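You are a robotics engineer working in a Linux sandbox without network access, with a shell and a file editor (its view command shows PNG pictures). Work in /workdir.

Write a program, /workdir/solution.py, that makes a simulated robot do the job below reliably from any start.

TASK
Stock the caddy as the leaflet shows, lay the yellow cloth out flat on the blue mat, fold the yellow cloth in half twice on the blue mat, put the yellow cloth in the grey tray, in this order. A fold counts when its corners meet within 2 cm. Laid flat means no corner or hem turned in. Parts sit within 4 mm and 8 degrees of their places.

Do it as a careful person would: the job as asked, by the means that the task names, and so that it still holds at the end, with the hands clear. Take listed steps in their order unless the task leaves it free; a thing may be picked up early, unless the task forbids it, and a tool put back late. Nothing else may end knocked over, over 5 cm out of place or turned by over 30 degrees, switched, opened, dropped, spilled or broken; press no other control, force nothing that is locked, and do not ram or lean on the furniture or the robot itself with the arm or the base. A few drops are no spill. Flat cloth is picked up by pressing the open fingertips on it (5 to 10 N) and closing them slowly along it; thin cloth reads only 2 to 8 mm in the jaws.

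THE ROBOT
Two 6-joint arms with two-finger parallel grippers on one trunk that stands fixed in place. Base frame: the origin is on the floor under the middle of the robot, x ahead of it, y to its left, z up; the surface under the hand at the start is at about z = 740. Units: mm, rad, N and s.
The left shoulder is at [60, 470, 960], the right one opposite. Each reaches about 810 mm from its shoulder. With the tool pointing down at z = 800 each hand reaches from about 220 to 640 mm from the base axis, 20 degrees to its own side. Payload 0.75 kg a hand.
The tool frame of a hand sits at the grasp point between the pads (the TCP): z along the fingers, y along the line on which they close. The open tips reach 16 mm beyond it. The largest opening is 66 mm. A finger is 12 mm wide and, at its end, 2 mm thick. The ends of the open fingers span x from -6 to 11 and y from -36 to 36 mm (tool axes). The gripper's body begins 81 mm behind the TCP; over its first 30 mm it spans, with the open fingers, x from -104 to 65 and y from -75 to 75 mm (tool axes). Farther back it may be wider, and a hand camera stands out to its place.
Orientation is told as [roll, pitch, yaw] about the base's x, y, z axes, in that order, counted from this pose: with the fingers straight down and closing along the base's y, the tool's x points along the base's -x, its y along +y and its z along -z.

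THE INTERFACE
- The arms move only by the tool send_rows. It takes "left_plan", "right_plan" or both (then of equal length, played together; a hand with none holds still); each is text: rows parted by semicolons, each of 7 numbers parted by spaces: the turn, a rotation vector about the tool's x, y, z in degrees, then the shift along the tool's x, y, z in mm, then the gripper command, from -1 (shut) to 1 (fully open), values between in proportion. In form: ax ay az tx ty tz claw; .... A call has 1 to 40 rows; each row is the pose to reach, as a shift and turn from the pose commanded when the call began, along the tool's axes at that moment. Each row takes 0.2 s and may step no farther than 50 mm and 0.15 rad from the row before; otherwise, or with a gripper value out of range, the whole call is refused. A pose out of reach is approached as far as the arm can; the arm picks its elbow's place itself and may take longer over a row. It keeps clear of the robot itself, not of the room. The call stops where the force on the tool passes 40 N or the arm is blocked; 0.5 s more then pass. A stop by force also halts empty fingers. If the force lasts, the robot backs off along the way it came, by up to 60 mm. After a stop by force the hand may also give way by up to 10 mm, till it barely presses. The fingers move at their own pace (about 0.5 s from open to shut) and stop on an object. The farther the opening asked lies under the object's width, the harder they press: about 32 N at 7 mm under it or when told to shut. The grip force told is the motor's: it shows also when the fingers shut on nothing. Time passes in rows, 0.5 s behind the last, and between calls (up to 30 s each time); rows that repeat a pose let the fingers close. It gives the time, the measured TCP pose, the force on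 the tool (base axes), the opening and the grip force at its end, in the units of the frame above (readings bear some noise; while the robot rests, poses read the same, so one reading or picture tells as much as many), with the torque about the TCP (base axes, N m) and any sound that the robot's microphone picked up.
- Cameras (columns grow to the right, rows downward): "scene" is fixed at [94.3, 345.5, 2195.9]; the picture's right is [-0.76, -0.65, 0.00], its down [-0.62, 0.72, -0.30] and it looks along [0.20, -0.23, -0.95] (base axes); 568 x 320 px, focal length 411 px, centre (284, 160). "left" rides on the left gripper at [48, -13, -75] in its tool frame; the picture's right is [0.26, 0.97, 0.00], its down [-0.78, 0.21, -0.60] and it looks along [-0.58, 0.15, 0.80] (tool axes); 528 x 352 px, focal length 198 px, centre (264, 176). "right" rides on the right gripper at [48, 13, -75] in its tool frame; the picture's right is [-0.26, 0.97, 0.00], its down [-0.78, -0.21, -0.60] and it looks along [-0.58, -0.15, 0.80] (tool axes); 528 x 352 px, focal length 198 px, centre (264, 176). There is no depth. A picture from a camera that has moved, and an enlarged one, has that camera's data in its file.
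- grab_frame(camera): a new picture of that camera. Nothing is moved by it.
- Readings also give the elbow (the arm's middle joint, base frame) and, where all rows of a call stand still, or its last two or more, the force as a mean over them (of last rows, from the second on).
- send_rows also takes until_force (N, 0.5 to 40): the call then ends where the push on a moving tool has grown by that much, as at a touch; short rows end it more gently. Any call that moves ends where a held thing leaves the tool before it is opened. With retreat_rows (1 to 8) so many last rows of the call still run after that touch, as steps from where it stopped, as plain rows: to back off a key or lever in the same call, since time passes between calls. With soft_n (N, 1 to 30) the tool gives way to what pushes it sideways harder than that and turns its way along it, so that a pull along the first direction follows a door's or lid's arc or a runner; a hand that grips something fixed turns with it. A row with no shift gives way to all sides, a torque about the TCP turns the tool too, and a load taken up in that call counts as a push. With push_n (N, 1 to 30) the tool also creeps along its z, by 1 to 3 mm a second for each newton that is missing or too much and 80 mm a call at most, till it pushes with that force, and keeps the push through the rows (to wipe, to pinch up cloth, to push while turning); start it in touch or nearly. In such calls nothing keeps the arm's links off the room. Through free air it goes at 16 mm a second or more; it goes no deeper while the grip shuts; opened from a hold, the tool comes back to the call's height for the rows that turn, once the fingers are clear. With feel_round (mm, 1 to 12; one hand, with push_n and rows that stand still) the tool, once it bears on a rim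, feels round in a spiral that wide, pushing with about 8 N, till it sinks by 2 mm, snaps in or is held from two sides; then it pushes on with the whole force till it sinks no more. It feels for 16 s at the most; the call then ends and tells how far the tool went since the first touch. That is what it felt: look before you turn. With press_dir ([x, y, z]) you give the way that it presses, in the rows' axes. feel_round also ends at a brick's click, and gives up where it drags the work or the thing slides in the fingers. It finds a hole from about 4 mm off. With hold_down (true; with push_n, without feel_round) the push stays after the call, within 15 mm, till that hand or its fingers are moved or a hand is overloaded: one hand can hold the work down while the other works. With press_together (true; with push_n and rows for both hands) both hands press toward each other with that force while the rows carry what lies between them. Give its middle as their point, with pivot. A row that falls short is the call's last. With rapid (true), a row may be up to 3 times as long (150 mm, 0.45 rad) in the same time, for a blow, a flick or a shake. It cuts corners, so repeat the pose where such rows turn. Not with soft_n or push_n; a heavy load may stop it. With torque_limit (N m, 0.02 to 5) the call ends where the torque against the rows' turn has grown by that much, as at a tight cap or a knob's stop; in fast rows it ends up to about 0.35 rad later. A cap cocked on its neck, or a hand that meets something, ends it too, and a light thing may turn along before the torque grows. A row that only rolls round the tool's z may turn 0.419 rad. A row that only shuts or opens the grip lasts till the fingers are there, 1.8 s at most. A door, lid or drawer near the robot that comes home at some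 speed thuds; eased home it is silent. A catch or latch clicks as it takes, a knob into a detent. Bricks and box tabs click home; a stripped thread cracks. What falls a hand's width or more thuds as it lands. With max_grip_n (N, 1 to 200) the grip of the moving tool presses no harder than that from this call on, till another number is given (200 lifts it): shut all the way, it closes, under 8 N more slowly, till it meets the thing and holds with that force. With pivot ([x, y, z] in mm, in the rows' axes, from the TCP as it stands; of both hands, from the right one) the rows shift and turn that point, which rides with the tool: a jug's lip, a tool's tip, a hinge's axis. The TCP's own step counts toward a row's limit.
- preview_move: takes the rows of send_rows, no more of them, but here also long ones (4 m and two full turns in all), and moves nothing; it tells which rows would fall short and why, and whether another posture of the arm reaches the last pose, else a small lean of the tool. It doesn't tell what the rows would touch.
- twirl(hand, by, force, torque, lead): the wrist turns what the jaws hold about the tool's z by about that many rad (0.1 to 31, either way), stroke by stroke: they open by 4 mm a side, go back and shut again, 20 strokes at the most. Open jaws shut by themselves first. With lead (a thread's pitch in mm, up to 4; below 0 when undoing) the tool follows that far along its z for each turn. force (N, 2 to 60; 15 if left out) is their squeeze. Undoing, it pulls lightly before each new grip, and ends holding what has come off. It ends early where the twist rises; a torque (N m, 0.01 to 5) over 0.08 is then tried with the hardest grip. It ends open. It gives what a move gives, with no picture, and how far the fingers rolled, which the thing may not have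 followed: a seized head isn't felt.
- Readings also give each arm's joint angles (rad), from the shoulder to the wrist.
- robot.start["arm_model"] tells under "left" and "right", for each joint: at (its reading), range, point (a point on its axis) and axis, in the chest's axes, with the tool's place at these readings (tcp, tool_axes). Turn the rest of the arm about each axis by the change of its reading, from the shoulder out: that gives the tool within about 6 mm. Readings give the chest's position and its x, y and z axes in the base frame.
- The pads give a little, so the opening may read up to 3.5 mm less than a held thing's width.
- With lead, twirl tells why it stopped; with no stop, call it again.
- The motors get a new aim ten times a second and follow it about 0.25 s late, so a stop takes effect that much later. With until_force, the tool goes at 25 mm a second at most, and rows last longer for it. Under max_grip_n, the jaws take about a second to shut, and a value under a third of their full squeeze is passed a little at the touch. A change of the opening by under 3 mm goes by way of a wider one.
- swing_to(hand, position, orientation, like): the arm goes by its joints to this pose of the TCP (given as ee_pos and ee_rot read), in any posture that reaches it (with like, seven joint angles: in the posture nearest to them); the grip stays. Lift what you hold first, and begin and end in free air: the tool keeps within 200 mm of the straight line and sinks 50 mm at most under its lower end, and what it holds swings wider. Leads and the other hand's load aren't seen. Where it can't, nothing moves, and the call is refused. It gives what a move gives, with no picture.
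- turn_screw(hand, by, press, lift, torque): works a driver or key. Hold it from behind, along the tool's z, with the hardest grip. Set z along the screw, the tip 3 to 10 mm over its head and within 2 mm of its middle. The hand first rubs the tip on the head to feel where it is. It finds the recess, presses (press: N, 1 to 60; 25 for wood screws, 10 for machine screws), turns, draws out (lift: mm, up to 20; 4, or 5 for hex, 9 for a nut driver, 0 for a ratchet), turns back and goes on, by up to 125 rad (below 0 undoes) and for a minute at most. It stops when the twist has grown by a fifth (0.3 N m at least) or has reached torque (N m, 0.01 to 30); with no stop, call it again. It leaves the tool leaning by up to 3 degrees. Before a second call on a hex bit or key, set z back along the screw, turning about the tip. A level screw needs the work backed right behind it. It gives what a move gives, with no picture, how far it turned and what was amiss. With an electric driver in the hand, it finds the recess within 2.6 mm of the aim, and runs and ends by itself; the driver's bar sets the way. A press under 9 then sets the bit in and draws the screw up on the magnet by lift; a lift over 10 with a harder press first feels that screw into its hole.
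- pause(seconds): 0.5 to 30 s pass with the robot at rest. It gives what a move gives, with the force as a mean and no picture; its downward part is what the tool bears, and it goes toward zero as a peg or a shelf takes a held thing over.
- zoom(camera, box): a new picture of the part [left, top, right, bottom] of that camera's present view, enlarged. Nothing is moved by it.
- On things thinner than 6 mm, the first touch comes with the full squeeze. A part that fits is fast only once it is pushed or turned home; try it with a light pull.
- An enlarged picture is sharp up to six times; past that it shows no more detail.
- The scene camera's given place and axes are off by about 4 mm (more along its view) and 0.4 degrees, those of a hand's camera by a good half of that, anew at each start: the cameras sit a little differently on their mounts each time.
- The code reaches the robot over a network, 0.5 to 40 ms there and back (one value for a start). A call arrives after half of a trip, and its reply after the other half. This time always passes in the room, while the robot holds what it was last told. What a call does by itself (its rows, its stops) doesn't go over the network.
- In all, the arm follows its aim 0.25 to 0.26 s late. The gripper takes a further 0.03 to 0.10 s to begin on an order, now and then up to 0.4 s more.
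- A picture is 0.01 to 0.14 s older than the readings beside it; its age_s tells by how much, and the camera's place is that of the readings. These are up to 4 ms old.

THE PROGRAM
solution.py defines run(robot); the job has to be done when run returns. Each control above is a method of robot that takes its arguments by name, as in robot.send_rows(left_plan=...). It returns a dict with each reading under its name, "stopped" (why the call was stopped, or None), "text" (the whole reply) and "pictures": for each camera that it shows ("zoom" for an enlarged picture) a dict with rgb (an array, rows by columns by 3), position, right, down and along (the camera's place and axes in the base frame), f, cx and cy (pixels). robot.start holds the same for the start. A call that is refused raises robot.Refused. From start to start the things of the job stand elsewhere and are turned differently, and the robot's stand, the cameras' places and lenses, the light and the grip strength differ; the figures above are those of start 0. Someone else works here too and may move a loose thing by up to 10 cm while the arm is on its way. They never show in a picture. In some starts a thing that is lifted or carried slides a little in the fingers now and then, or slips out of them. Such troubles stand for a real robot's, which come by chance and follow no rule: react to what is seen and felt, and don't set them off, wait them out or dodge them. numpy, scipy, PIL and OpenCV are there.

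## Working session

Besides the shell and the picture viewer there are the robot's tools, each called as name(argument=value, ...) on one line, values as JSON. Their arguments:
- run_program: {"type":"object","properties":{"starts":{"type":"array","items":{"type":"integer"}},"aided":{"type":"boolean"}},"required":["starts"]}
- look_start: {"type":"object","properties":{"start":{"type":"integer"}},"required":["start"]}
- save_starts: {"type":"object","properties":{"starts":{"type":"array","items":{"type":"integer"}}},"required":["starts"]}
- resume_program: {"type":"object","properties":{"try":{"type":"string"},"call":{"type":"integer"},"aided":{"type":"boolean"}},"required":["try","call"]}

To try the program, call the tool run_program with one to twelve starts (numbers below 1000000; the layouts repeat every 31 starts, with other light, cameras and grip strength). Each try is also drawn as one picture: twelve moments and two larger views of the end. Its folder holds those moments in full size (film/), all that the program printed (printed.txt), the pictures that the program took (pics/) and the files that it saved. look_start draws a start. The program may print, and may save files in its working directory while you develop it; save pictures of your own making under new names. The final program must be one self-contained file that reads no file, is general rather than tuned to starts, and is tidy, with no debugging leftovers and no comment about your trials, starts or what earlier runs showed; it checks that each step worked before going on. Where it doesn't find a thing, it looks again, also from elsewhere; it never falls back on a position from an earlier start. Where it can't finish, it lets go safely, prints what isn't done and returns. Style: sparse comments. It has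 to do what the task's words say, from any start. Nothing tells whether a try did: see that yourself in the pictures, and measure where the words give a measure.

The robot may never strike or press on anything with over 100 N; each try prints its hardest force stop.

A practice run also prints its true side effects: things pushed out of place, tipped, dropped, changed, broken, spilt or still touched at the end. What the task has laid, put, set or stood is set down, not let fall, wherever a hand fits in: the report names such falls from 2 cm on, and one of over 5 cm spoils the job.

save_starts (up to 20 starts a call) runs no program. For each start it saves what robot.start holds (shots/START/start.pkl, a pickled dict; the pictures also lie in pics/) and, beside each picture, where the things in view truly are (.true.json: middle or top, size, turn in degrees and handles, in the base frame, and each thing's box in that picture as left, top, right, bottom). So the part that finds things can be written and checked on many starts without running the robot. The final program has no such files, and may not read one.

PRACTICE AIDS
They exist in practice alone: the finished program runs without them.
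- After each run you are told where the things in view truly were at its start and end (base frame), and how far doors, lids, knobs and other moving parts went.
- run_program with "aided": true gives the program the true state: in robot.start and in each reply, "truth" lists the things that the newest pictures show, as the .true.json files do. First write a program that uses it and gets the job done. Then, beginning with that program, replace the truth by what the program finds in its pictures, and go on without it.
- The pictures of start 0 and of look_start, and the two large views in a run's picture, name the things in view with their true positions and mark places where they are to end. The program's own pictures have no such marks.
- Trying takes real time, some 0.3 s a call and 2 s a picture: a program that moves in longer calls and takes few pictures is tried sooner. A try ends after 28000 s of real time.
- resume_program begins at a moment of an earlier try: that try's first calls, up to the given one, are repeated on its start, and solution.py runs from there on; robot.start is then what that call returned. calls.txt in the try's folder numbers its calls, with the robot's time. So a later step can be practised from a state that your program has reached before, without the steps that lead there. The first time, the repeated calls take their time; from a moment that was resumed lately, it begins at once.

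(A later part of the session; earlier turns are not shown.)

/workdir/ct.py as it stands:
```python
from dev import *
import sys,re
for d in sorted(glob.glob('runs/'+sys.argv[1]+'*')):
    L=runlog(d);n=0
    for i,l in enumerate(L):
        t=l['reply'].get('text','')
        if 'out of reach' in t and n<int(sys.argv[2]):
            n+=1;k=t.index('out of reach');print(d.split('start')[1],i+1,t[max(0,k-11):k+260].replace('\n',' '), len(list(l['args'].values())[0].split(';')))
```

```bash
cd /workdir; python dg.py 103 f | sed 's/|turned [0-9/]*//g'; python ct.py 103 1 | cut -c1-170; grep -h -E "^[^ ].*(Failed|Error)" runs/103*/notes.txt | cut -c1-150; python fa.py 103 1; python fa.py 103 2; python fa.py 103 t | sed 's/| up.*| end/| end/'
```

```text
159  > tip hemn hemn r43[3 23 1 1] hem r45[3 22 4 3] hemF r5[10 0 1 1] stroke r5[1 0 1 1] |flat pins2 |fold1 21/16  |fold2 13/13 |tray 22/22 > tip MISSED tip chord hemn hemn chord chord tip chord chord hemn
160 
161  > tip chord hemn r19[2 6 1 10] hem r-1[12 6 0 6] stroke r-1[9 6 0 5] |flat pins2 |fold1 11/6  |fold2 12/9 |tray 25/23 > tip tip tip tip MISSED chord MISSED hemn r24[4 10 12 6] hem r0[1 9 6 9] stroke r0[1 4 6 7] |flat pins1 |fold1 28/27 
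162  > tip MISSED chord hemn r36[4 6 7 7] hem r19[3 6 2 0] hemF r8[2 1 0 4] |flat pins1 |fold1 15/13  |fold2 19/19 |tray 17/16 > tip tip tip hemn chord hemn r19[7 11 5 13] hem r3[1 16 5 7] stroke r1[1 15 5 6] hemF r8[8 1 11 4] stroke r9[2 3 5 4] |flat pins2
163  > tip MISSED chord hemn r17[6 1 4 21] hem r39[5 3 4 20] hemF r23[1 7 15 1] hem r19[4 6 15 4] hemF r50[5 2 3 18] hem r0[2 1 11 9] stroke r1[4 3 7 7] |flat pins2 |fold1 16/10  |fold2 32/28 |tray 28/24 > tip hemn hemn chord hemn r11[11 13 2 3] stroke r11[8 6 2 3] hem r0[5 5 2 1] |flat pins2 STOPPED
164  > tip chord hemn r20[23 0 10 3] hem r0[6 2 6 3] |flat pins2 |fold1 13/6  |fold2 21/15 |tray 34/30 > tip hemn hemn hemn r17[4 6 4 2] hem r0[2 4 3 3] |flat pins2 |fold1 16/13  |fold2 171/171
165  > tip chord hemn r2[1 11 7 3] stroke r1[0 4 6 4] |flat pins2 |fold1 19/17  |fold2 17/12 |tray 22/20 > tip tip tip chord r68[3 16 0 2] hemn r59[5 2 1 0] hem r0[3 1 1 1] |flat pins1 |fold1 14/5  |fold2 42/37
166  > tip chord hemn r35[5 7 6 6] hem r23[4 4 3 9] hemF r23[7 3 19 6] hem r8[4 5 5 17] stroke r10[4 4 5 13] hemF r4[0 26 7 8] stroke r1[0 9 5 6] |flat pins1 |fold1 11/10  |fold2 7/7 |tray 12/12 > tip tip tip MISSED chord hemn chord tip
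167  > tip chord chord hemn STOPPED hemn r51[0 10 1 4] STOPPED hem r19[3 9 10 25] hemF
168  > tip chord hemn r5[3 1 1 7] |flat pins2 |fold1 23/21  |fold2 62/62 > tip hemn r63[4 6 12 2] hem r-1[1 7 2 6] |flat pins1 |fold1 21/13  |fold2 23/23 |tray 29/28 > tip hemn hemn chord tip STOPPED chord MISSED hemn
169  > tip chord hemn r11[1 1 6 8] stroke r11[1 1 7 9] hem r8[3 4 5 6] |flat pins1 |fold1 88/88 > hemn PUT_DOWN chord PUT_DOWN tip chord PUT_DOWN tip PUT_DOWN tip hemn PUT_DOWN hemn PUT_DOWN hemn PUT_DOWN hemn PUT_DOWN chord PUT_DOWN tip PUT_DOWN
173  > tip STOPPED chord hemn r23[4 0 10 10] hem r6[19 9 14 10] stroke r5[19 7 13 7] hemF r6[3 20 7 7] stroke r2[0 8 8 8] |flat pins2 |fold1 7/7  |fold2 21/17 |tray 27/24 > tip tip chord hemn r19[3 16 1 7] hem r1[4 7 7 5] stroke r0[5 6 5 5] |flat pins2 |fold1 21/21  STOPPED |fold2 20/20
169 474 right hand out of reach, approached as far as the arm can: row 6 (row 6: the arm would meet the other arm; short by 19.0 mm and 0.017 rad) right joints allow a tu
TimeoutError
<run_path>.Failed: the hand cannot get at the alcohol dispenser
TimeoutError
TimeoutError
TimeoutError
IndexError: list index out of range
TimeoutError
<run_path>.Failed: the cloth could not be laid flat
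TimeoutError
159 316 F1 | tip -31,-26 Bmv   0,  0  -2,  1 T-B  -7,  4 >  -6,  4 z 7/ 5 | tip -31, 34 Bmv   0,  0  -3,  0 T-B -21, 23 >  -4, 16 z 3/16
161 309 F1 | tip -31,-21 Bmv   0,  0  -3, -2 T-B  -1,  5 >   0,  6 z 1/ 9 | tip -32, 21 Bmv   0,  0 -10, -1 T-B  -9,  0 >  -3,  0 z 2/13
161 535 F1 | tip -39,-20 Bmv   6, -2   1, -4 T-B -27,  0 > -27, -2 z 3/ 9 | tip -40, 18 Bmv   6, -3  -4, -1 T-B -27, -2 > -16, -1 z15/12
162 328 F1 | tip -32,-21 Bmv   1,  1   0, -2 T-B -22, -1 > -13,  0 z10/17 | tip -35, 16 Bmv   0,  0  -2, -1 T-B -10, -1 >   0, -2 z 1/11
163 394 F1 | tip -36,-20 Bmv   0,  1  -1, -6 T-B -22,  3 > -10,  3 z 1/12 | tip -31, 18 Bmv   0,  0  -7, -3 T-B -21, -1 >  -5, -2 z 1/16
164 309 F1 | tip -34,-20 Bmv   0,  0  -4,  1 T-B -42, -1 >  -2, -1 z 2/ 8 | tip -33, 22 Bmv   1, -1  -1,  0 T-B -46,  2 >  -5,  3 z 1/13
164 474 F1 | tip -34,-22 Bmv   0,  0   1, -6 T-B -19, -6 > -13, -4 z 6/14 | tip -33, 17 Bmv   0,  0  -4, -4 T-B -13,  1 >   0,  1 z 3/ 4
165 292 F1 | tip -32,-28 Bmv  -3,  0   0, -5 T-B -37,-17 >  15,-10 z 1/ 9 | tip -38, 29 Bmv   9,  1  -4, -4 T-B -15,  5 >  -2,  4 z 3/12
165 474 F1 | tip -34,-22 Bmv   0,  0   2, -3 T-B -15,  0 >  -2, -1 z 4/13 | tip -35, 21 Bmv   0,  0  -3,  3 T-B -12, -3 >  -3, -4 z 1/14
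166 390 F1 | tip -30,-25 Bmv   0,  0  -1, -2 T-B  -3,  1 >   0, -1 z 2/ 3 | tip -30, 14 Bmv   1, -1   2, -4 T-B   6,  7 >  10,  3 z 4/ 1
168 287 F1 | tip -35,-22 Bmv   0,  0 -11, -5 T-B  -2,  6 >   1,  5 z 1/ 3 | tip -21, 16 Bmv   0,  0   0, -1 T-B   9, -1 >  20, -3 z 1/11
168 402 F1 | tip -36,-25 Bmv   0,  0  -2, -2 T-B  -5,-14 >   1, -6 z 1/ 3 | tip -31, 27 Bmv   0,  0   3,  2 T-B -18, 13 >  -5, 12 z 1/18
169 295 F1 | tip -119,-13 Bmv   0,  0  -1,  0 T-B -99, 10 > -87, 16 z-2/ 1 | tip -85, 31 Bmv   0,  0   7,  9 T-B -63,  7 > -58,  8 z 1/11
173 376 F1 | tip -38,-26 Bmv   1,  1  -4, -2 T-B  -8, -4 >  -6, -3 z 1/ 4 | tip -32, 20 Bmv  -1,  0  -3, -3 T-B  -3, -1 >   0,  0 z 7/12
173 543 F1 | tip -36,-21 Bmv   0,  0  -4, -3 T-B -21,  4 > -21,  3 z 1/ 3 | tip -29, 18 Bmv   0,  0  -5, -1 T-B -16,  2 >  -3,  2 z12/12
159 351 F2 T2-B2  16,  6 B2-tip -37,-29 | tip -33, 23 Bmv  -7, -5 | go  -3, -1 -14, -5 | T1 T2 B2   6,  6  -2, -3 -11, -7 z [1 1 1 1]
161 343 F2 T2-B2   0,  4 B2-tip -23,-28 | tip -31, 24 Bmv  -4,  4 | go  -5, -4 -15, -2 | T1 T2 B2   7,  1   1, -6  -5, -7 z [ 1  4  9 10]
162 368 F2 T2-B2  -2,  1 B2-tip -24,-34 | tip -35, 21 Bmv   0, 15 | go  -9, -2 -22,  0 | T1 T2 B2   2,  9  -2, -3 -18, -7 z [ 5  6 17  8]
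163 428 F2 T2-B2  -4,  7 B2-tip -26,-35 | tip -35, 20 Bmv  -2,  3 | go -16, -5 -27, -9 | T1 T2 B2   2,  5  -2, -8 -25,-11 z [ 1  4  1 17]
164 343 F2 T2-B2   3,  6 B2-tip -29,-32 | tip -36, 19 Bmv  -6, -6 | go -15, -4 -34, -1 | T1 T2 B2   0,  4  -5, -7 -13, -6 z [ 1  7  7 16]
164 508 F2 T2-B2   1,  0 B2-tip -26,-29 | tip -34, 23 Bmv  -8, -1 | go -19,  5 -125,129 | T1 T2 B2   1,  9  -4,  3 -115,125 z [ 6 11 13 10]
165 326 F2 T2-B2   3,  2 B2-tip -29,-28 | tip -41, 17 Bmv   0,  1 | go -19, -4 -31,  0 | T1 T2 B2  -1, -8  -7, -9  -9, -7 z [ 1  5  9 13]
165 511 F2 T2-B2  -4,  3 B2-tip -25,-33 | tip -43, 50 Bmv -17, -7 | go  -2, 24 -21, 31 | T1 T2 B2  -1,  4   0, 24 -18, 32 z [ 3 15 20 22]
166 430 F2 T2-B2   4,-10 B2-tip -29,-20 | tip -38, 20 Bmv  -5, -2 | go  -1, -1  -8,  0 | T1 T2 B2   0,  1  -1, -2  -6, -3 z [1 2 2 4]
168 324 F2 T2-B2  -2,-20 B2-tip -27, -8 | tip -17, 68 Bmv -43, -1 | go  44, 52   8, 45 | T1 T2 B2   7, -5  54, 35  26, 35 z [1 4 1 8]
168 436 F2 T2-B2  11,  7 B2-tip -28,-33 | tip -39, 23 Bmv   1, 19 | go -19,-11 -24, -1 | T1 T2 B2   0,  2 -18,-12 -18, -5 z [ 1  1  2 10]
173 410 F2 T2-B2  -1,  1 B2-tip -23,-28 | tip -41, 22 Bmv   8, 19 | go -16, -7 -29, -3 | T1 T2 B2  -1,  5 -13, -7 -16, -6 z [ 1  4  7 12]
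173 580 F2 T2-B2   1,  4 B2-tip  -6,-29 | tip -31, 24 Bmv  -6,  2 | go   7,  4   0,  6 | T1 T2 B2   6, 18   7, -2   6,  0 z [1 1 3 4]
159 366 tray | f2   6,  6  -2, -3 -11, -7 | end   2,  2  -7, -4 -21, -5
161 358 tray | f2   7,  1   1, -6  -5, -7 | end   3,  1 -11, -3 -21, -9
162 383 tray | f2   2,  9  -2, -3 -18, -7 | end   3,  9   1, -1 -14, -5
163 443 tray | f2   2,  5  -2, -8 -25,-11 | end   4,  4   0, -7 -22, -9
164 358 tray | f2   0,  4  -5, -7 -13, -6 | end  -1,  1 -10, -7 -28,-11
165 341 tray | f2  -1, -8  -7, -9  -9, -7 | end   0, -4  -6, -4 -18, -9
166 445 tray | f2   0,  1  -1, -2  -6, -3 | end   1,  2   1,  0 -11, -1
168 451 tray | f2   0,  2 -18,-12 -18, -5 | end   1,  3 -19, -9 -27, -6
173 425 tray | f2  -1,  5 -13, -7 -16, -6 | end  -2,  4 -23, -4 -24, -3
```

```bash
cd /workdir; tail -n +1 runs/103_start167/notes.txt | grep -E "CUT|DO|site|plan|Error|line|slid|nipped" | tail -26| cut -c1-170; echo; grep -E "CUT|mid tips|corner |up tips|site|steer" runs/103_start169/notes.txt | sed -n '/up tips/,$p' | grep -E "CUT|mid|up tips|corner" | head -20 | cut -c1-150
```

```text
[313] DO hemn
[327] plan 4.07 [('left', [312.0, 43.0], 0, 5, 30), ('right', [519.0, -29.0], -88, 22, 30)]
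[334] CUT stopped in row 4 (left hand): the force on the tool passed its limit at 40 N (the readings are from after the stop); the commanded pose is now the measured one
[335] nipped [1.7, 1.4] [[-0.0, -2.0, 4.0], [-2.0, 0.0, 4.0]] [[2.0, -4.0, 3.0], [1.0, 0.0, 2.0]]
[336] DO hemn
[354] plan 1.94 [('left', [366.0, 15.0], 0, 6, 38), ('right', [397.0, -217.0], 0, 2, 38)]
[360] CUT stopped in row 3 (right hand): the force on the tool passed its limit at 45 N (the readings are from after the stop); the commanded pose is now the measured one
[361] CUT stopped in row 8 (right hand): the held thing left the tool; the commanded pose is now the measured one
[362] nipped [1.7, 2.0] [[5.0, 3.0, 4.0], [7.0, 4.0, 21.0]] [[4.0, -3.0, 4.0], [-1.0, -1.0, 0.0]]
[363] DO hem
[368] CUT stopped in row 25 (right hand): the force on the tool passed its limit at 40 N (the readings are from after the stop); the commanded pose is now the measured on
[380] plan 3.22 [('left', [534.0, 88.0], 0, 6, 38), ('right', [314.0, 53.0], 0, 11, 38)]
[388] nipped [1.7, 3.1] [[-0.0, -2.0, 3.0], [-1.0, 1.0, 1.0]] [[5.0, -3.0, 13.0], [1.0, 4.0, 11.0]]
[389] DO hemF
  File "solution.py", line 2057, in run
  File "solution.py", line 2148, in run
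  File "solution.py", line 2127, in cycle
    s=f.flatten(s);rep(w,s,'flat');PAR['pins1']=[(22,),(55,22)][int(s.area)%2];note('DO','pins%d'%len(PAR['pins1']))
  File "solution.py", line 1892, in flatten
    self.spread(plan, *how, wide and overturn)
  File "solution.py", line 1790, in spread
    self.unhook(plan, way, 2) if overturn else self.settle(plan, way)
  File "solution.py", line 1626, in unhook
  File "solution.py", line 2110, in state
  File "solution.py", line 2109, in corners
IndexError: list index out of range

[281] up tips [[297, 105, 766], [295, -128, 767]] C [[300, 125, 769], [296, -147, 764], [547, -159, 743], [538, 113, 740]]
[282] mid tips [[252, 97, 866], [256, -139, 870]] C [[255, 117, 868], [257, -158, 868], [469, -161, 743], [495, 112, 740]]
[283] corner left [412.  94.] guess [411. 124.] [None, np.float64(0.0)]
[284] corner right [ 471. -156.] guess [ 423. -155.] [np.float64(3.5), np.float64(0.0)]
[285] mid tips [[322, 61, 828], [376, -164, 828]] C [[325, 82, 828], [377, -182, 827], [523, -164, 743], [495, 112, 740]]
[286] corner left [410. 107.] guess [412.  94.] [None, np.float64(0.0)]
[287] corner right [ 472. -172.] guess [ 468. -156.] [None, np.float64(0.0)]
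[288] mid tips [[359, 68, 792], [410, -159, 791]] C [[362, 89, 791], [411, -177, 790], [523, -164, 743], [495, 112, 740]]
[289] corner left [410. 107.] guess [410. 107.] [None, np.float64(0.0)]
[290] corner right [ 472. -172.] guess [ 472. -172.] [None, np.float64(0.0)]
[291] mid tips [[382, 73, 767], [433, -153, 766]] C [[386, 94, 765], [434, -170, 765], [523, -164, 743], [495, 112, 740]]
[306] CUT stopped in row 6 (left hand): the arm was blocked; the commanded pose is now the measured one
[325] CUT stopped in row 5 (left hand): the force on the tool passed its limit at 40 N (the readings are from after the stop); the commanded pose is n
[341] CUT stopped in row 2 (right hand): the force on the tool passed its limit at 40 N (the readings are from after the stop); the commanded pose is 
[357] CUT stopped in row 4 (left hand): the force on the tool passed its limit at 40 N (the readings are from after the stop); the commanded pose is n
[372] CUT stopped in row 11 (right hand): the held thing left the tool; the commanded pose is now the measured one
[387] CUT stopped in row 3 (right hand): the force on the tool passed its limit at 40 N (the readings are from after the stop); the commanded pose is 
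[404] CUT stopped in row 9 (left hand): the force on the tool passed its limit at 40 N (the readings are from after the stop); the commanded pose is n
[421] CUT stopped in row 10 (left hand): the force on the tool passed its limit at 40 N (the readings are from after the stop); the commanded pose is 
[437] CUT stopped in row 10 (left hand): the force on the tool passed its limit at 40 N (the readings are from after the stop); the commanded pose is 
```

```bash
cd /workdir && cat st.py | head -20; python st.py 103 | cut -c1-200 | tail -32
```

```text
from dev import *
import sys,re
for d in sorted(glob.glob('runs/'+sys.argv[1]+'*')):
    L=runlog(d);N=[(int(l[1:l.index(']')]),l.split('] ',1)[1].strip()) for l in open(d+'/notes.txt') if re.match(r'\[\d+\] (DO|==)',l)];last={};cloth=False
    for i,l in enumerate(L):
        r=l['reply'];s=r.get('stopped') or r.get('refused');ph=' '.join(([n for c,n in N if c<=i] or [''])[-1].split()[:2]);cloth|='flatten' in ph
        if s and ('left the tool' not in s or len(sys.argv)>2):
            h='right' if 'right' in s else 'left';print(d.split('start')[1],i+1,ph,s[11:62],len(l['args'].get(h+'_plan','').split(';')),np.round(r.get(h+'_ee_pos',0)),r.get('left_finger_gap'),r.get('right_finger_gap'))
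        for t in r.get('truth',[]):
            if t['name'] in('cleaning caddy','grey tray','leaflet'):
                c=np.array(t['centre']);p=last.get(t['name'],c);last[t['name']]=c
                if np.linalg.norm(c-p)>2.5: print(d.split('start')[1],i+1,ph,'MOVED',t['name'],c-p,np.round(r.get('left_ee_pos',0)),np.round(r.get('right_ee_pos',0)))
167 267 DO chord MOVED grey tray [ 0. -6.  5.] [ 435.   76. 1090.] [ 464. -210. 1094.]
167 268 DO chord MOVED grey tray [ 2. -2. -7.] [ 433.   81. 1092.] [ 465. -216. 1089.]
167 269 DO chord MOVED grey tray [112. -22. -57.] [ 433.   89. 1092.] [ 467. -223. 1088.]
167 270 DO chord MOVED grey tray [-39.   3.   2.] [ 431.   94. 1091.] [ 466. -229. 1088.]
167 271 DO chord MOVED grey tray [-13.  18.   3.] [ 429.   99. 1093.] [ 466. -233. 1089.]
167 272 DO chord MOVED grey tray [10.  7. -2.] [ 428.  105. 1093.] [ 464. -236. 1089.]
167 273 DO chord MOVED grey tray [29. -2. -1.] [ 431.   97. 1094.] [ 466. -232. 1093.]
167 274 DO chord MOVED grey tray [-18. -10.   0.] [ 427.   99. 1105.] [ 464. -231. 1092.]
167 275 DO chord MOVED grey tray [-101.    2.  -43.] [ 263.   67. 1011.] [ 296. -266. 1014.]
167 276 DO chord MOVED grey tray [  -5.  -25. -133.] [575.  97. 778.] [ 606. -232.  780.]
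167 334 DO hemn row 4 (left hand): the force on the tool passed its 8 [314.  42. 762.] 12.9 11.6
167 359 DO hemn MOVED grey tray [6. 4. 0.] [369.  20. 762.] [ 400. -222.  778.]
167 360 DO hemn row 3 (right hand): the force on the tool passed it 3 [ 401. -222.  778.] 38.1 39.1
167 361 DO hemn MOVED grey tray [5. 1. 0.] [372.  21. 762.] [ 401. -222.  778.]
167 368 DO hem row 25 (right hand): the force on the tool passed i 27 [ 319. -204.  776.] 4.1 3.7
167 368 DO hem MOVED grey tray [2. 2. 0.] [317.  55. 766.] [ 319. -204.  776.]
167 369 DO hem MOVED grey tray [-8.  1.  0.] [316.  57. 766.] [ 318. -205.  777.]
168 318 ===== turned row 31 (left hand): the force on the tool passed it 40 [404.  60. 766.] 0.0 10.6
168 554 DO tip row 5 (left hand): the force on the tool passed its 8 [394. 160. 758.] 4.6 6.4
169 306 DO hemn row 6 (left hand): the arm was blocked; the command 15 [470. 105. 822.] 0.0 1.6
169 325 DO chord row 5 (left hand): the force on the tool passed its 16 [430.  99. 801.] 2.7 1.9
169 341 DO tip row 2 (right hand): the force on the tool passed it 11 [ 446.  -29. 1080.] 56.4 1.9
169 357 DO chord row 4 (left hand): the force on the tool passed its 16 [407.  72. 776.] 1.9 1.4
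169 387 DO tip row 3 (right hand): the force on the tool passed it 11 [ 409.  -21. 1079.] 55.6 2.4
169 404 DO hemn row 9 (left hand): the force on the tool passed its 17 [376.   7. 930.] 1.9 2.2
169 421 DO hemn row 10 (left hand): the force on the tool passed it 17 [452.  39. 949.] 1.9 1.9
169 437 DO hemn row 10 (left hand): the force on the tool passed it 16 [446.  41. 952.] 1.9 1.9
169 454 DO hemn row 5 (left hand): the force on the tool passed its 15 [394.  45. 807.] 0.0 1.9
169 473 DO chord row 5 (left hand): the force on the tool passed its 16 [396.  41. 784.] 2.7 2.7
169 488 DO tip row 5 (left hand): the arm was blocked; the command 23 [388.  43. 799.] 3.0 56.4
173 256 DO tip row 3 (left hand): the force on the tool passed its 8 [329.  35. 758.] 17.4 17.1
173 560 ===== turned row 3 (right hand): the force on the tool passed it 10 [312. -52. 758.] 26.9 23.0
```

```bash
cd /workdir && cat build.sh && cat src/core.py && cat src/job.py
```

```text
#!/bin/bash
cd /workdir; cat src/core.py src/vision.py src/job.py src/stock.py src/cloth.py src/fold.py src/logger.py src/$1.py > solution.py; python3 -m py_compile solution.py; date
"""Stock the cleaning caddy, then spread, fold and tray the yellow cloth."""
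import contextlib
import functools
import itertools
import re

import cv2
import numpy as np
from scipy.spatial import cKDTree
from scipy.spatial.transform import Rotation

HANDS = ('left', 'right')
UP = np.array([0., 0., 1.])
TABLE = 740.
MAT_TOP = TABLE + 2
OPEN = 66.
TIP = 16.


class Failed(Exception):
    pass


# ---------------------------------------------------------------- geometry

def norm(v):
    return np.linalg.norm(v, axis=-1)


def unit(v):
    v = np.asarray(v, float)
    return v / (norm(v)[..., None] + 1e-12)


def at(xy, z):
    return np.array([xy[0], xy[1], z], float)


def heading(v):
    return np.arctan2(v[1], v[0])


def toward(angle):
    return np.array([np.cos(angle), np.sin(angle)])


def perp(v):
    return np.array([-v[1], v[0]])


def wrap(angle, period=2 * np.pi):
    return (angle + period / 2) % period - period / 2


def rot(x, y=None, z=None):
    return cv2.Rodrigues(np.array(x if y is None else [x, y, z], float))[0]


def rotvec(R):
    return Rotation.from_matrix(R).as_rotvec()


def pose(p=(0, 0, 0), R=np.eye(3)):
    T = np.eye(4)
    T[:3, :3], T[:3, 3] = R, p
    return T


def nudge(x):
    return pose(x[:3], rot(x[3:6]))


def inv(T):
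    return pose(-T[:3, :3].T @ T[:3, 3], T[:3, :3].T)


def apply(T, X):
    return np.asarray(X, float) @ T[:3, :3].T + T[:3, 3]


def shifted(T, d):
    return pose(T[:3, 3] + d, T[:3, :3])


def drawn_back(T, distance):
    return shifted(T, -distance * T[:3, 2])


def blend(A, B, t):
    turn = rotvec(A[:3, :3].T @ B[:3, :3])
    return pose(A[:3, 3] + t * (B[:3, 3] - A[:3, 3]), A[:3, :3] @ rot(t * turn))


def resampled(poses, count):
    places = np.arange(1, count) * (len(poses) - 1) / count
    return [blend(poses[int(t)], poses[int(t) + 1], t % 1) for t in places] + poses[-1:]


def leaning(p, yaw, lean):
    """Tool at p, its jaws closing level and across yaw, its fingers leaning toward yaw."""
    return pose(p, rot(0, 0, yaw) @ rot(0, -lean, 0) @ DOWN)


def tips(T):
    return T[:3, 3] + TIP * T[:3, 2]


def camera_pose(picture):
    axes = np.array([picture['right'], picture['down'], picture['along']]).T
    return pose(picture['position'], Rotation.from_matrix(axes).as_matrix())


# ---------------------------------------------------------------- arms

UPPER = np.array([59.55, 0., 300.])
FORE = 300.
WRIST = 199.8
FLANGE = np.array([[0., 0., 1.], [0., 1., 0.], [-1., 0., 0.]])
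DOWN = np.diag([-1., 1., -1.])
REACH = 590.
STIFFNESS = np.array([43., 265., 227., 78., 37., 10.])
FRICTION = np.array([.002, .011, .008, .001, .003, .001])


def block(low, high, counts):
    """Points through a solid between two rectangles, each given as (z, x0, x1, y0, y1)."""
    u, v, w = (g.ravel() for g in np.meshgrid(*[np.linspace(0, 1, n) for n in counts]))
    z, x0, x1, y0, y1 = np.outer(low, 1 - w) + np.outer(high, w)
    return np.c_[x0 + u * (x1 - x0), y0 + v * (y1 - y0), z]


@functools.lru_cache(None)
def hand_shape(side, gap):
    """Convex pieces of a hand in its tool frame; the first two are the fingers' ends."""
    g, cam = gap / 2, -13 if side == 'left' else 13
    end = block((TIP, -6, 6, g, g + 2), (-45, -29, 29, g + 5, g + 27), (4, 2, 7))
    root = block((-45, -29, 29, g + 5, g + 27), (-72, -24, 24, g + 5, g + 28), (4, 2, 3))
    return [end, end * [1, -1, 1], root, root * [1, -1, 1],
            block((-72, -22, 22, -75, 75), (-97, -22, 22, -75, 75), (4, 11, 2)),
            block((-73, 22, 66, cam - 11, cam + 11), (-96, 22, 66, cam - 11, cam + 11), (4, 3, 2)),
            block((-103, -105, -28, -24, 24), (-148, -105, -28, -24, 24), (6, 4, 3)),
            block((-97, -30, 30, -28, 28), (-225, -30, 30, -32, 32), (3, 3, 6))]


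class Arm:
    """Kinematics of one arm, as its motors read it and as it truly stands."""

    def __init__(self, side, model, chest):
        self.side = side
        self.shoulder = np.array(model['point'][1]) + np.round(chest)
        self.limits = np.delete(np.array(model['range']), 2, 0)
        self.error = np.zeros(21)
        self.mount = None
        self.read = self.aim = self.goal = None
        self.gap = self.opening = OPEN
        self.way = np.zeros(6)
        self.trim = np.zeros(6)
        self.adrift = False

    def elbow(self, q):
        return self.shoulder + rot(0, 0, q[0]) @ rot(0, q[1], 0) @ UPPER

    def forward(self, q):
        R = rot(0, 0, q[0]) @ rot(0, q[1], 0)
        p = self.shoulder + R @ UPPER
        R = R @ rot(0, q[2] - np.pi / 2, 0) @ rot(q[3], 0, 0)
        p = p + R[:, 0] * FORE
        R = R @ rot(0, q[4], 0) @ rot(q[5], 0, 0)
        return pose(p + R[:, 0] * WRIST, R @ FLANGE)

    def joints(self, T):
        w = T[:3, 3] - WRIST * T[:3, 2] - self.shoulder
        upper = norm(UPPER)
        d = np.clip(norm(w), 50, upper + FORE - 1)
        slope = np.arctan2(norm(w[:2]), w[2])
        a = slope - np.arccos((upper ** 2 + d * d - FORE ** 2) / (2 * upper * d))
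        b = slope + np.arccos((FORE ** 2 + d * d - upper ** 2) / (2 * FORE * d))
        a -= np.arctan2(UPPER[0], UPPER[2])
        M = (rot(0, 0, heading(w)) @ rot(0, b - np.pi / 2, 0)).T @ T[:3, :3] @ FLANGE.T
        return np.array([heading(w), a, b - a, np.arctan2(M[1, 0], -M[2, 0]),
                         np.arccos(np.clip(M[0, 0], -1, 1)), np.arctan2(M[0, 1], M[0, 2])])

    def reaches(self, T):
        q, spare = self.joints(T), [.15, .08, .15, .15, .15, .15]
        return (norm(T[:3, 3] - WRIST * T[:3, 2] - self.shoulder) < REACH + 3 and q[4] > .15 and abs(q[3]) < 1.9
                and (q > self.limits[:, 0] + spare).all() and (q < self.limits[:, 1] - spare).all())

    def true_pose(self, q, error=None):
        e = self.error if error is None else error
        base = pose(self.shoulder) @ nudge(e[6:12]) @ pose(-self.shoulder)
        bend = e[12:15] * np.sin([q[1] + .2, q[1] + q[2], q[1] + q[2] + q[4]])
        return base @ self.forward(q + e[:6] + [0, bend[0], bend[1], 0, bend[2], 0])

    def camera_on_tool(self, error=None):
        e = self.error if error is None else error
        return self.mount @ nudge(e[15:21])

    def joints_for(self, T):
        guess = T
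        for _ in range(4):
            q = self.joints(guess)
            guess = self.forward(q) @ inv(self.true_pose(q)) @ T
        return self.joints(guess)

    @property
    def q(self):
        return self.joints(self.read)

    @property
    def tool(self):
        return self.true_pose(self.q)

    def shape(self, T, gap, links=4):
        """Convex pieces of the hand and of so many links behind it, in the base frame."""
        q = self.joints(T)
        pieces = [apply(T, piece) for piece in hand_shape(self.side, round(gap))]
        chain = [T[:3, 3] - WRIST * T[:3, 2], self.elbow(q),
                 self.shoulder + rot(0, 0, q[0]) @ rot(0, q[1], 0) @ (UPPER * UP),
                 self.shoulder, at(self.shoulder, TABLE + 60)]
        for a, b, r in zip(chain, chain[1:], (32, 45, 35, 75)[:links]):
            along, across = unit(b - a), at(perp(toward(q[0])), 0)
            frame = pose(a, np.c_[np.cross(across, along), across, along])
            pieces.append(apply(frame, block((-20, -r, r, -r - 14, r + 14),
                                             (norm(b - a) + 20, -r, r, -r - 14, r + 14), (2, 3, 7))))
        return pieces

    def guarded(self, T, gap):
        """Points on hand and forearm as the robot's own guard against collisions reckons them: by the readings."""
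        return cKDTree(np.vstack(self.shape(self.forward(self.joints_for(T)), gap, 1)))

    def lead(self, q, way):
        """How far the motors must aim past q to beat gravity and friction."""
        out = np.sin(q[1] + .2)
        sag = np.array([0, -.007 - .016 * out, -.008 * np.sin(q[1] + q[2]), 0, 0, 0])
        return sag + way * FRICTION * [1, .5 + out, 1, 1, 1, 1] + self.trim

    def bend_for(self, q, force):
        """How far the motors must aim past q for the fingertips to press down with this force."""
        rise = np.array([tips(self.forward(q + d))[2] for d in np.eye(6) * 1e-3]) - tips(self.forward(q))[2]
        return -force * rise / STIFFNESS

    def aim_for(self, q, before, force=0.):
        self.way = np.clip(self.way + (q - before) / .003, -1, 1)
        return self.forward(q + self.lead(q, self.way) + (self.bend_for(q, force) if force else 0))

    @property
    def grips(self):
        return self.gap > self.opening + .5

    def bearing(self, p):
        return heading(np.asarray(p)[:2] - self.shoulder[:2])

    def pointing(self, p, yaw=None, lean=0., length=WRIST):
        """Tool at p, fingers down, leaning outward by at least `lean` and as far as reach needs."""
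        b = self.bearing(p)
        R = rot(0, 0, b if yaw is None else yaw) @ DOWN
        axis = at(-perp(toward(b)), 0)
        while lean < 1.2 and norm(p - length * (rot(lean * axis) @ R)[:, 2] - self.shoulder) > REACH:
            lean += .01
        return pose(p, rot(lean * axis) @ R)

    def tips_at(self, p, yaw=None, lean=0.):
        """As pointing, for the point between the fingertips."""
        T = self.pointing(p, yaw, lean, WRIST + TIP)
        return shifted(T, -TIP * T[:3, 2])

    def route(self, A, B):
        """A straight way from A to B on which the wrist stays within its range."""
        qa, qb = self.joints(A), self.joints(B)
        n = int(max(norm(B[:3, 3] - A[:3, 3]) / 40, abs(qb - qa).max() / .22)) + 1
        return [self.within_reach(pose(blend(A, B, t)[:3, 3], self.forward(qa + t * (qb - qa))[:3, :3]))
                for t in np.arange(1, n) / n] + [B]

    def within_reach(self, T):
        w = T[:3, 3] - WRIST * T[:3, 2] - self.shoulder
        return shifted(T, -unit(w * [1, 1, 0]) * max(0, norm(w) - REACH))


class Body:
    """The robot's controls in terms of true tool poses."""

    def __init__(self, robot):
        self.robot = robot
        start = robot.start
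        self.arms = {h: Arm(h, start['arm_model'][h], start['chest position']) for h in HANDS}
        self.left, self.right = self.arms['left'], self.arms['right']
        self.take(start)
        for arm in self.arms.values():
            arm.aim = arm.goal = arm.read
            arm.mount = inv(arm.read) @ camera_pose(start['pictures'][arm.side])

    def take(self, reply):
        self.reply = reply
        for h, arm in self.arms.items():
            R = Rotation.from_euler('xyz', reply[h + '_ee_rot']).as_matrix() @ DOWN
            arm.read = pose(reply[h + '_ee_pos'], R)
            arm.gap = reply[h + '_finger_gap']
            arm.force = np.array(reply.get(h + '_mean force', reply[h + '_contact_force']))

    def swing(self, arm, T):
        """Go by the joints, which also tells anew what pose is commanded."""
        q = arm.joints_for(T)
        arm.way = np.sign(q - arm.q)
        arm.trim[:] = 0
        aim = arm.forward(q + arm.lead(q, arm.way))
        sign = -1 if arm.side == 'left' else 1
        self.take(self.robot.swing_to(
            hand=arm.side, position=aim[:3, 3].tolist(),
            orientation=Rotation.from_matrix(aim[:3, :3] @ DOWN).as_euler('xyz').tolist(),
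            like=np.insert(q * [sign, 1, 1, sign, 1, sign], 2, 0).tolist()))
        arm.aim, arm.goal, arm.adrift = aim, T, False

    def play(self, rows, rapid=False):
        """rows: for each arm a list of (aimed pose, opening). True if all of them ran."""
        gripping = [arm for arm in rows if arm.grips and rows[arm][-1][1] <= arm.opening]
        while all(rows.values()):
            rows, plans = self.within_limits(rows, 3 if rapid else 1), {'rapid': True} if rapid else {}
            for arm, steps in rows.items():
                lines = []
                for T, opening in steps[:40]:
                    D = inv(arm.aim) @ T
                    numbers = [*np.degrees(rotvec(D[:3, :3])), *D[:3, 3], 2 * opening / OPEN - 1]
                    lines.append(' '.join('%.3f' % v for v in numbers))
                plans[arm.side + '_plan'] = '; '.join(lines)
            self.take(self.robot.send_rows(**plans))
            stopped = self.reply['stopped']
            slip = re.search(r'row (\d+).*left the tool', stopped or '')
            short = re.search(r'out of reach.*?row (\d+)', self.reply['text'])
            done = int((slip or short or [0, 40])[1])
            for arm, steps in rows.items():
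                arm.aim, arm.opening = steps[:done][-1]
                if stopped or arm.side + ' hand out of reach' in self.reply['text']:
                    arm.aim, arm.adrift = arm.read, True
            if short or stopped and not (slip and all(arm.grips for arm in gripping)):
                note('CUT', stopped or self.reply['text'][short.start() - 12:][:190])
                for arm in rows:
                    arm.goal = arm.tool
                return False
            rows = {arm: steps[done:] for arm, steps in rows.items()}
        return True

    def follow(self, paths, speed=150., opening=None, rest=0):
        """Lead the arms together through their lists of poses."""
        count = max(len(path) for path in paths.values())
        paths = {arm: resampled([arm.goal, *path], count) for arm, path in paths.items()}
        rows = {arm: [] for arm in paths}
        last = {arm: (arm.goal, arm.q) for arm in paths}
        for k in range(count):
            moves = [inv(last[arm][0]) @ path[k] for arm, path in paths.items()]
            n = max(max(norm(D[:3, 3]) / (.2 * speed), norm(rotvec(D[:3, :3])) / .12) for D in moves)
            n = max(1, int(np.ceil(n)))
            for arm, path in paths.items():
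                begin, before = last[arm]
                for i in range(1, n + 1):
                    q = arm.joints_for(blend(begin, path[k], i / n))
                    rows[arm].append(arm.aim_for(q, before))
                    before = q
                last[arm] = path[k], before
        for arm, aims in rows.items():
            arm.goal = paths[arm][-1]
            rows[arm] = [(T, arm.opening if opening is None else opening) for T in aims + aims[-1:] * rest]
        return self.play(rows)

    @staticmethod
    def within_limits(rows, scale):
        fine = {arm: [(arm.aim, arm.opening)] for arm in rows}
        for row in zip(*rows.values()):
            steps = [inv(fine[arm][-1][0]) @ T for arm, (T, _) in zip(rows, row)]
            n = 1 + int(max(max(norm(D[:3, 3]) / 49, norm(rotvec(D[:3, :3])) / .145) for D in steps) / scale)
            for arm, (T, opening) in zip(rows, row):
                begin = fine[arm][-1][0]
                fine[arm] += [(blend(begin, T, i / n), opening) for i in range(1, n + 1)]
        return {arm: steps[1:] for arm, steps in fine.items()}

    def move(self, arm, *poses, **options):
        return self.follow({arm: poses}, **options)

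    def correct(self, *arms, share=1.):
        """From now on, make up for what these arms, free in the air, miss their goals by."""
        for arm in arms:
            arm.trim = np.clip(arm.trim + share * (arm.joints_for(arm.goal) - arm.q), -.04, .04)

    def jaws(self, arms, opening, steps=1, sink=0.):
        """Open or shut in even steps; rows that also move the hand keep an even pace."""
        shares = np.arange(1, steps + 1) / steps
        return self.play({arm: [(shifted(arm.aim, -sink * t * UP), arm.opening + t * (opening - arm.opening))
                                for t in [*shares, 1]] for arm in arms})

    def press(self, stages):
        """stages: for each arm a list of (pose, downward force, opening), a row each."""
        rows = {arm: [] for arm in stages}
        for arm, steps in stages.items():
            before = arm.joints_for(arm.goal)
            for arm.goal, force, opening in steps:
                q = arm.joints_for(arm.goal)
                rows[arm].append((arm.aim_for(q, before, force), opening))
                before = q
        return self.play(rows)


# ---------------------------------------------------------------- looking round

HIGH = TABLE + 290


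class Worker:
    def __init__(self, body, world):
        self.body, self.world = body, world

    def room(self, arm, T, gap, ignore=()):
        """The least distance of hand, forearm and load, at this pose, from the other things."""
        X = arm.shape(T, gap, 1)
        X += [apply(T @ p.local(), p.hull(16)) for p in self.world.parts if p.holder is arm and p not in ignore]
        return self.world.clearance(np.vstack(X), ignore)

    def way_to(self, arm, T):
        """Up, across above whatever stands between, and down to T."""
        A = arm.goal
        for z in np.arange(max(min(A[2, 3], T[2, 3]), TABLE + 50), HIGH + 200, 25):
            up, over = (arm.within_reach(shifted(P, max(0, z - P[2, 3]) * UP)) for P in (A, T))
            way = [up] + arm.route(up, over)
            if z > HIGH or all(self.room(arm, P, OPEN) > 16 for P in way[1:-1]):
                return way + [T]
        return arm.route(A, T)

    def travel_all(self, poses, **options):
        """Go together; if that is cut short, back away from the other hand and go one by one."""
        def go(arms):
            return self.body.follow({arm: self.way_to(arm, poses[arm]) for arm in arms}, **{'speed': 230., **options})

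        for arm in poses:
            arm.trim *= .5
        if not go(poses):
            note('UNJAM')
            for arm in poses:
                self.body.move(arm, shifted(arm.goal, at(25 * unit(arm.shoulder - arm.goal[:3, 3]), 30)), speed=80)
                go([arm])
        for arm in poses:
            if arm.adrift and arm.goal[2, 3] > TABLE + 150:
                with contextlib.suppress(self.body.robot.Refused):
                    self.body.swing(arm, arm.goal)

    def travel(self, arm, T, **options):
        self.travel_all({arm: T}, rest=1, **options)

    def park(self, arm):
        self.travel(arm, arm.pointing(at(arm.shoulder[:2] * [1, 1.35] + [270, 0], HIGH)))

    def find_mat(self):
        mat = self.world.mat
        if not (self.locate(mat, [self.world.look('scene')])
                or any(self.locate(mat, self.sweep(self.body.left, [station])[:1])
                       for station in ((-.9, 500, 0), (-.7, 420, .8), (-1.1, 420, -.8)))):
            raise Failed('the blue mat was not found')

    def calibrate(self, arm):
        """Look at the mat in several postures to learn how arm and camera truly stand."""
        world, views, fitted = self.world, [], 0
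        out = toward(arm.bearing(world.mat.xy))
        distance = norm(world.mat.xy - arm.shoulder[:2])
        for back, aside, z, spin, lean in ((90, 110, 300, -1.3, -.1), (170, 0, 400, 0, -.2),
                                           (90, -110, 300, 1.3, -.1), (260, 0, 220, 0, .25)):
            p = at(arm.shoulder[:2] + out * min(distance - back, 500) + perp(out) * aside, TABLE + z)
            self.travel(arm, arm.pointing(p, arm.bearing(p) + spin, lean), opening=OPEN)
            views.append(world.look(arm.side))
            fitted += bool(world.fit(views[-1], world.mat))
        if fitted < 2:
            raise Failed('the %s hand camera does not find the mat' % arm.side)
        return views

    def sweep(self, arm, stations):
        views = []
        for bearing, distance, spin in stations:
            bearing, spin = np.sign(arm.shoulder[1]) * np.array([bearing, spin])
            p = at(arm.shoulder[:2] + toward(bearing) * distance, HIGH + 20)
            self.travel(arm, arm.pointing(p, bearing + spin))
            views += [self.world.look(arm.side)]
        return views + [self.overview()]

    def overview(self):
        return self.world.zoom('scene', block((TABLE, 230, 800, -120, 640), (TABLE + 120, 230, 800, -120, 640), (2, 2, 2)))

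    def locate(self, thing, views, near=None):
        world = self.world
        before = thing.base, world.x.copy(), world.P.copy()
        if world.search(thing, views, near):
            if isinstance(thing, Leaflet) or any([world.fit(view, thing, .45) for view in views]):
                return True
        thing.base, world.x[:], world.P = before
        return False

    def seek(self, thing):
        """Look for a thing from more and more places."""
        views = []
        for stations in ([(-.9, 470, 0), (-.1, 400, 0)], [(-.5, 560, .9), (-1.1, 300, -.6), (.2, 500, -1)]):
            views += self.sweep(self.body.right if thing is self.world.tray else self.body.left, stations)
            if self.locate(thing, views):
                return views
        raise Failed('the %s was not found' % thing.name)

    def refresh(self, views, *others):
        """Follow whatever has been moved since it was last seen."""
        world = self.world
        for thing in world.things[3:]:
            if thing.base is not None and not (thing.holder or thing.stocked or thing in others) \
                    and world.gone(thing, views):
                note('GONE', thing.name)
                self.locate(thing, views, thing.xy)
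        for part in world.parts:
            if part.stocked:
                world.put(part, pose(world.caddy.seat(part)))

    def survey(self):
        body, world = self.body, self.world
        for arm in body.arms.values():
            body.swing(arm, arm.tool)
        self.park(body.right)
        self.find_mat()
        views = self.calibrate(body.left)
        views = self.sweep(body.left, [(-.5, 520, .3), (0, 480, -.4), (0, 250, -.3)]) + views + [world.look('scene')]
        world.fit(views[-1], world.mat)
        for thing in world.things[1:]:
            if not self.locate(thing, views) and thing is not world.tray:
                self.seek(thing)
        return views  # DEV
```

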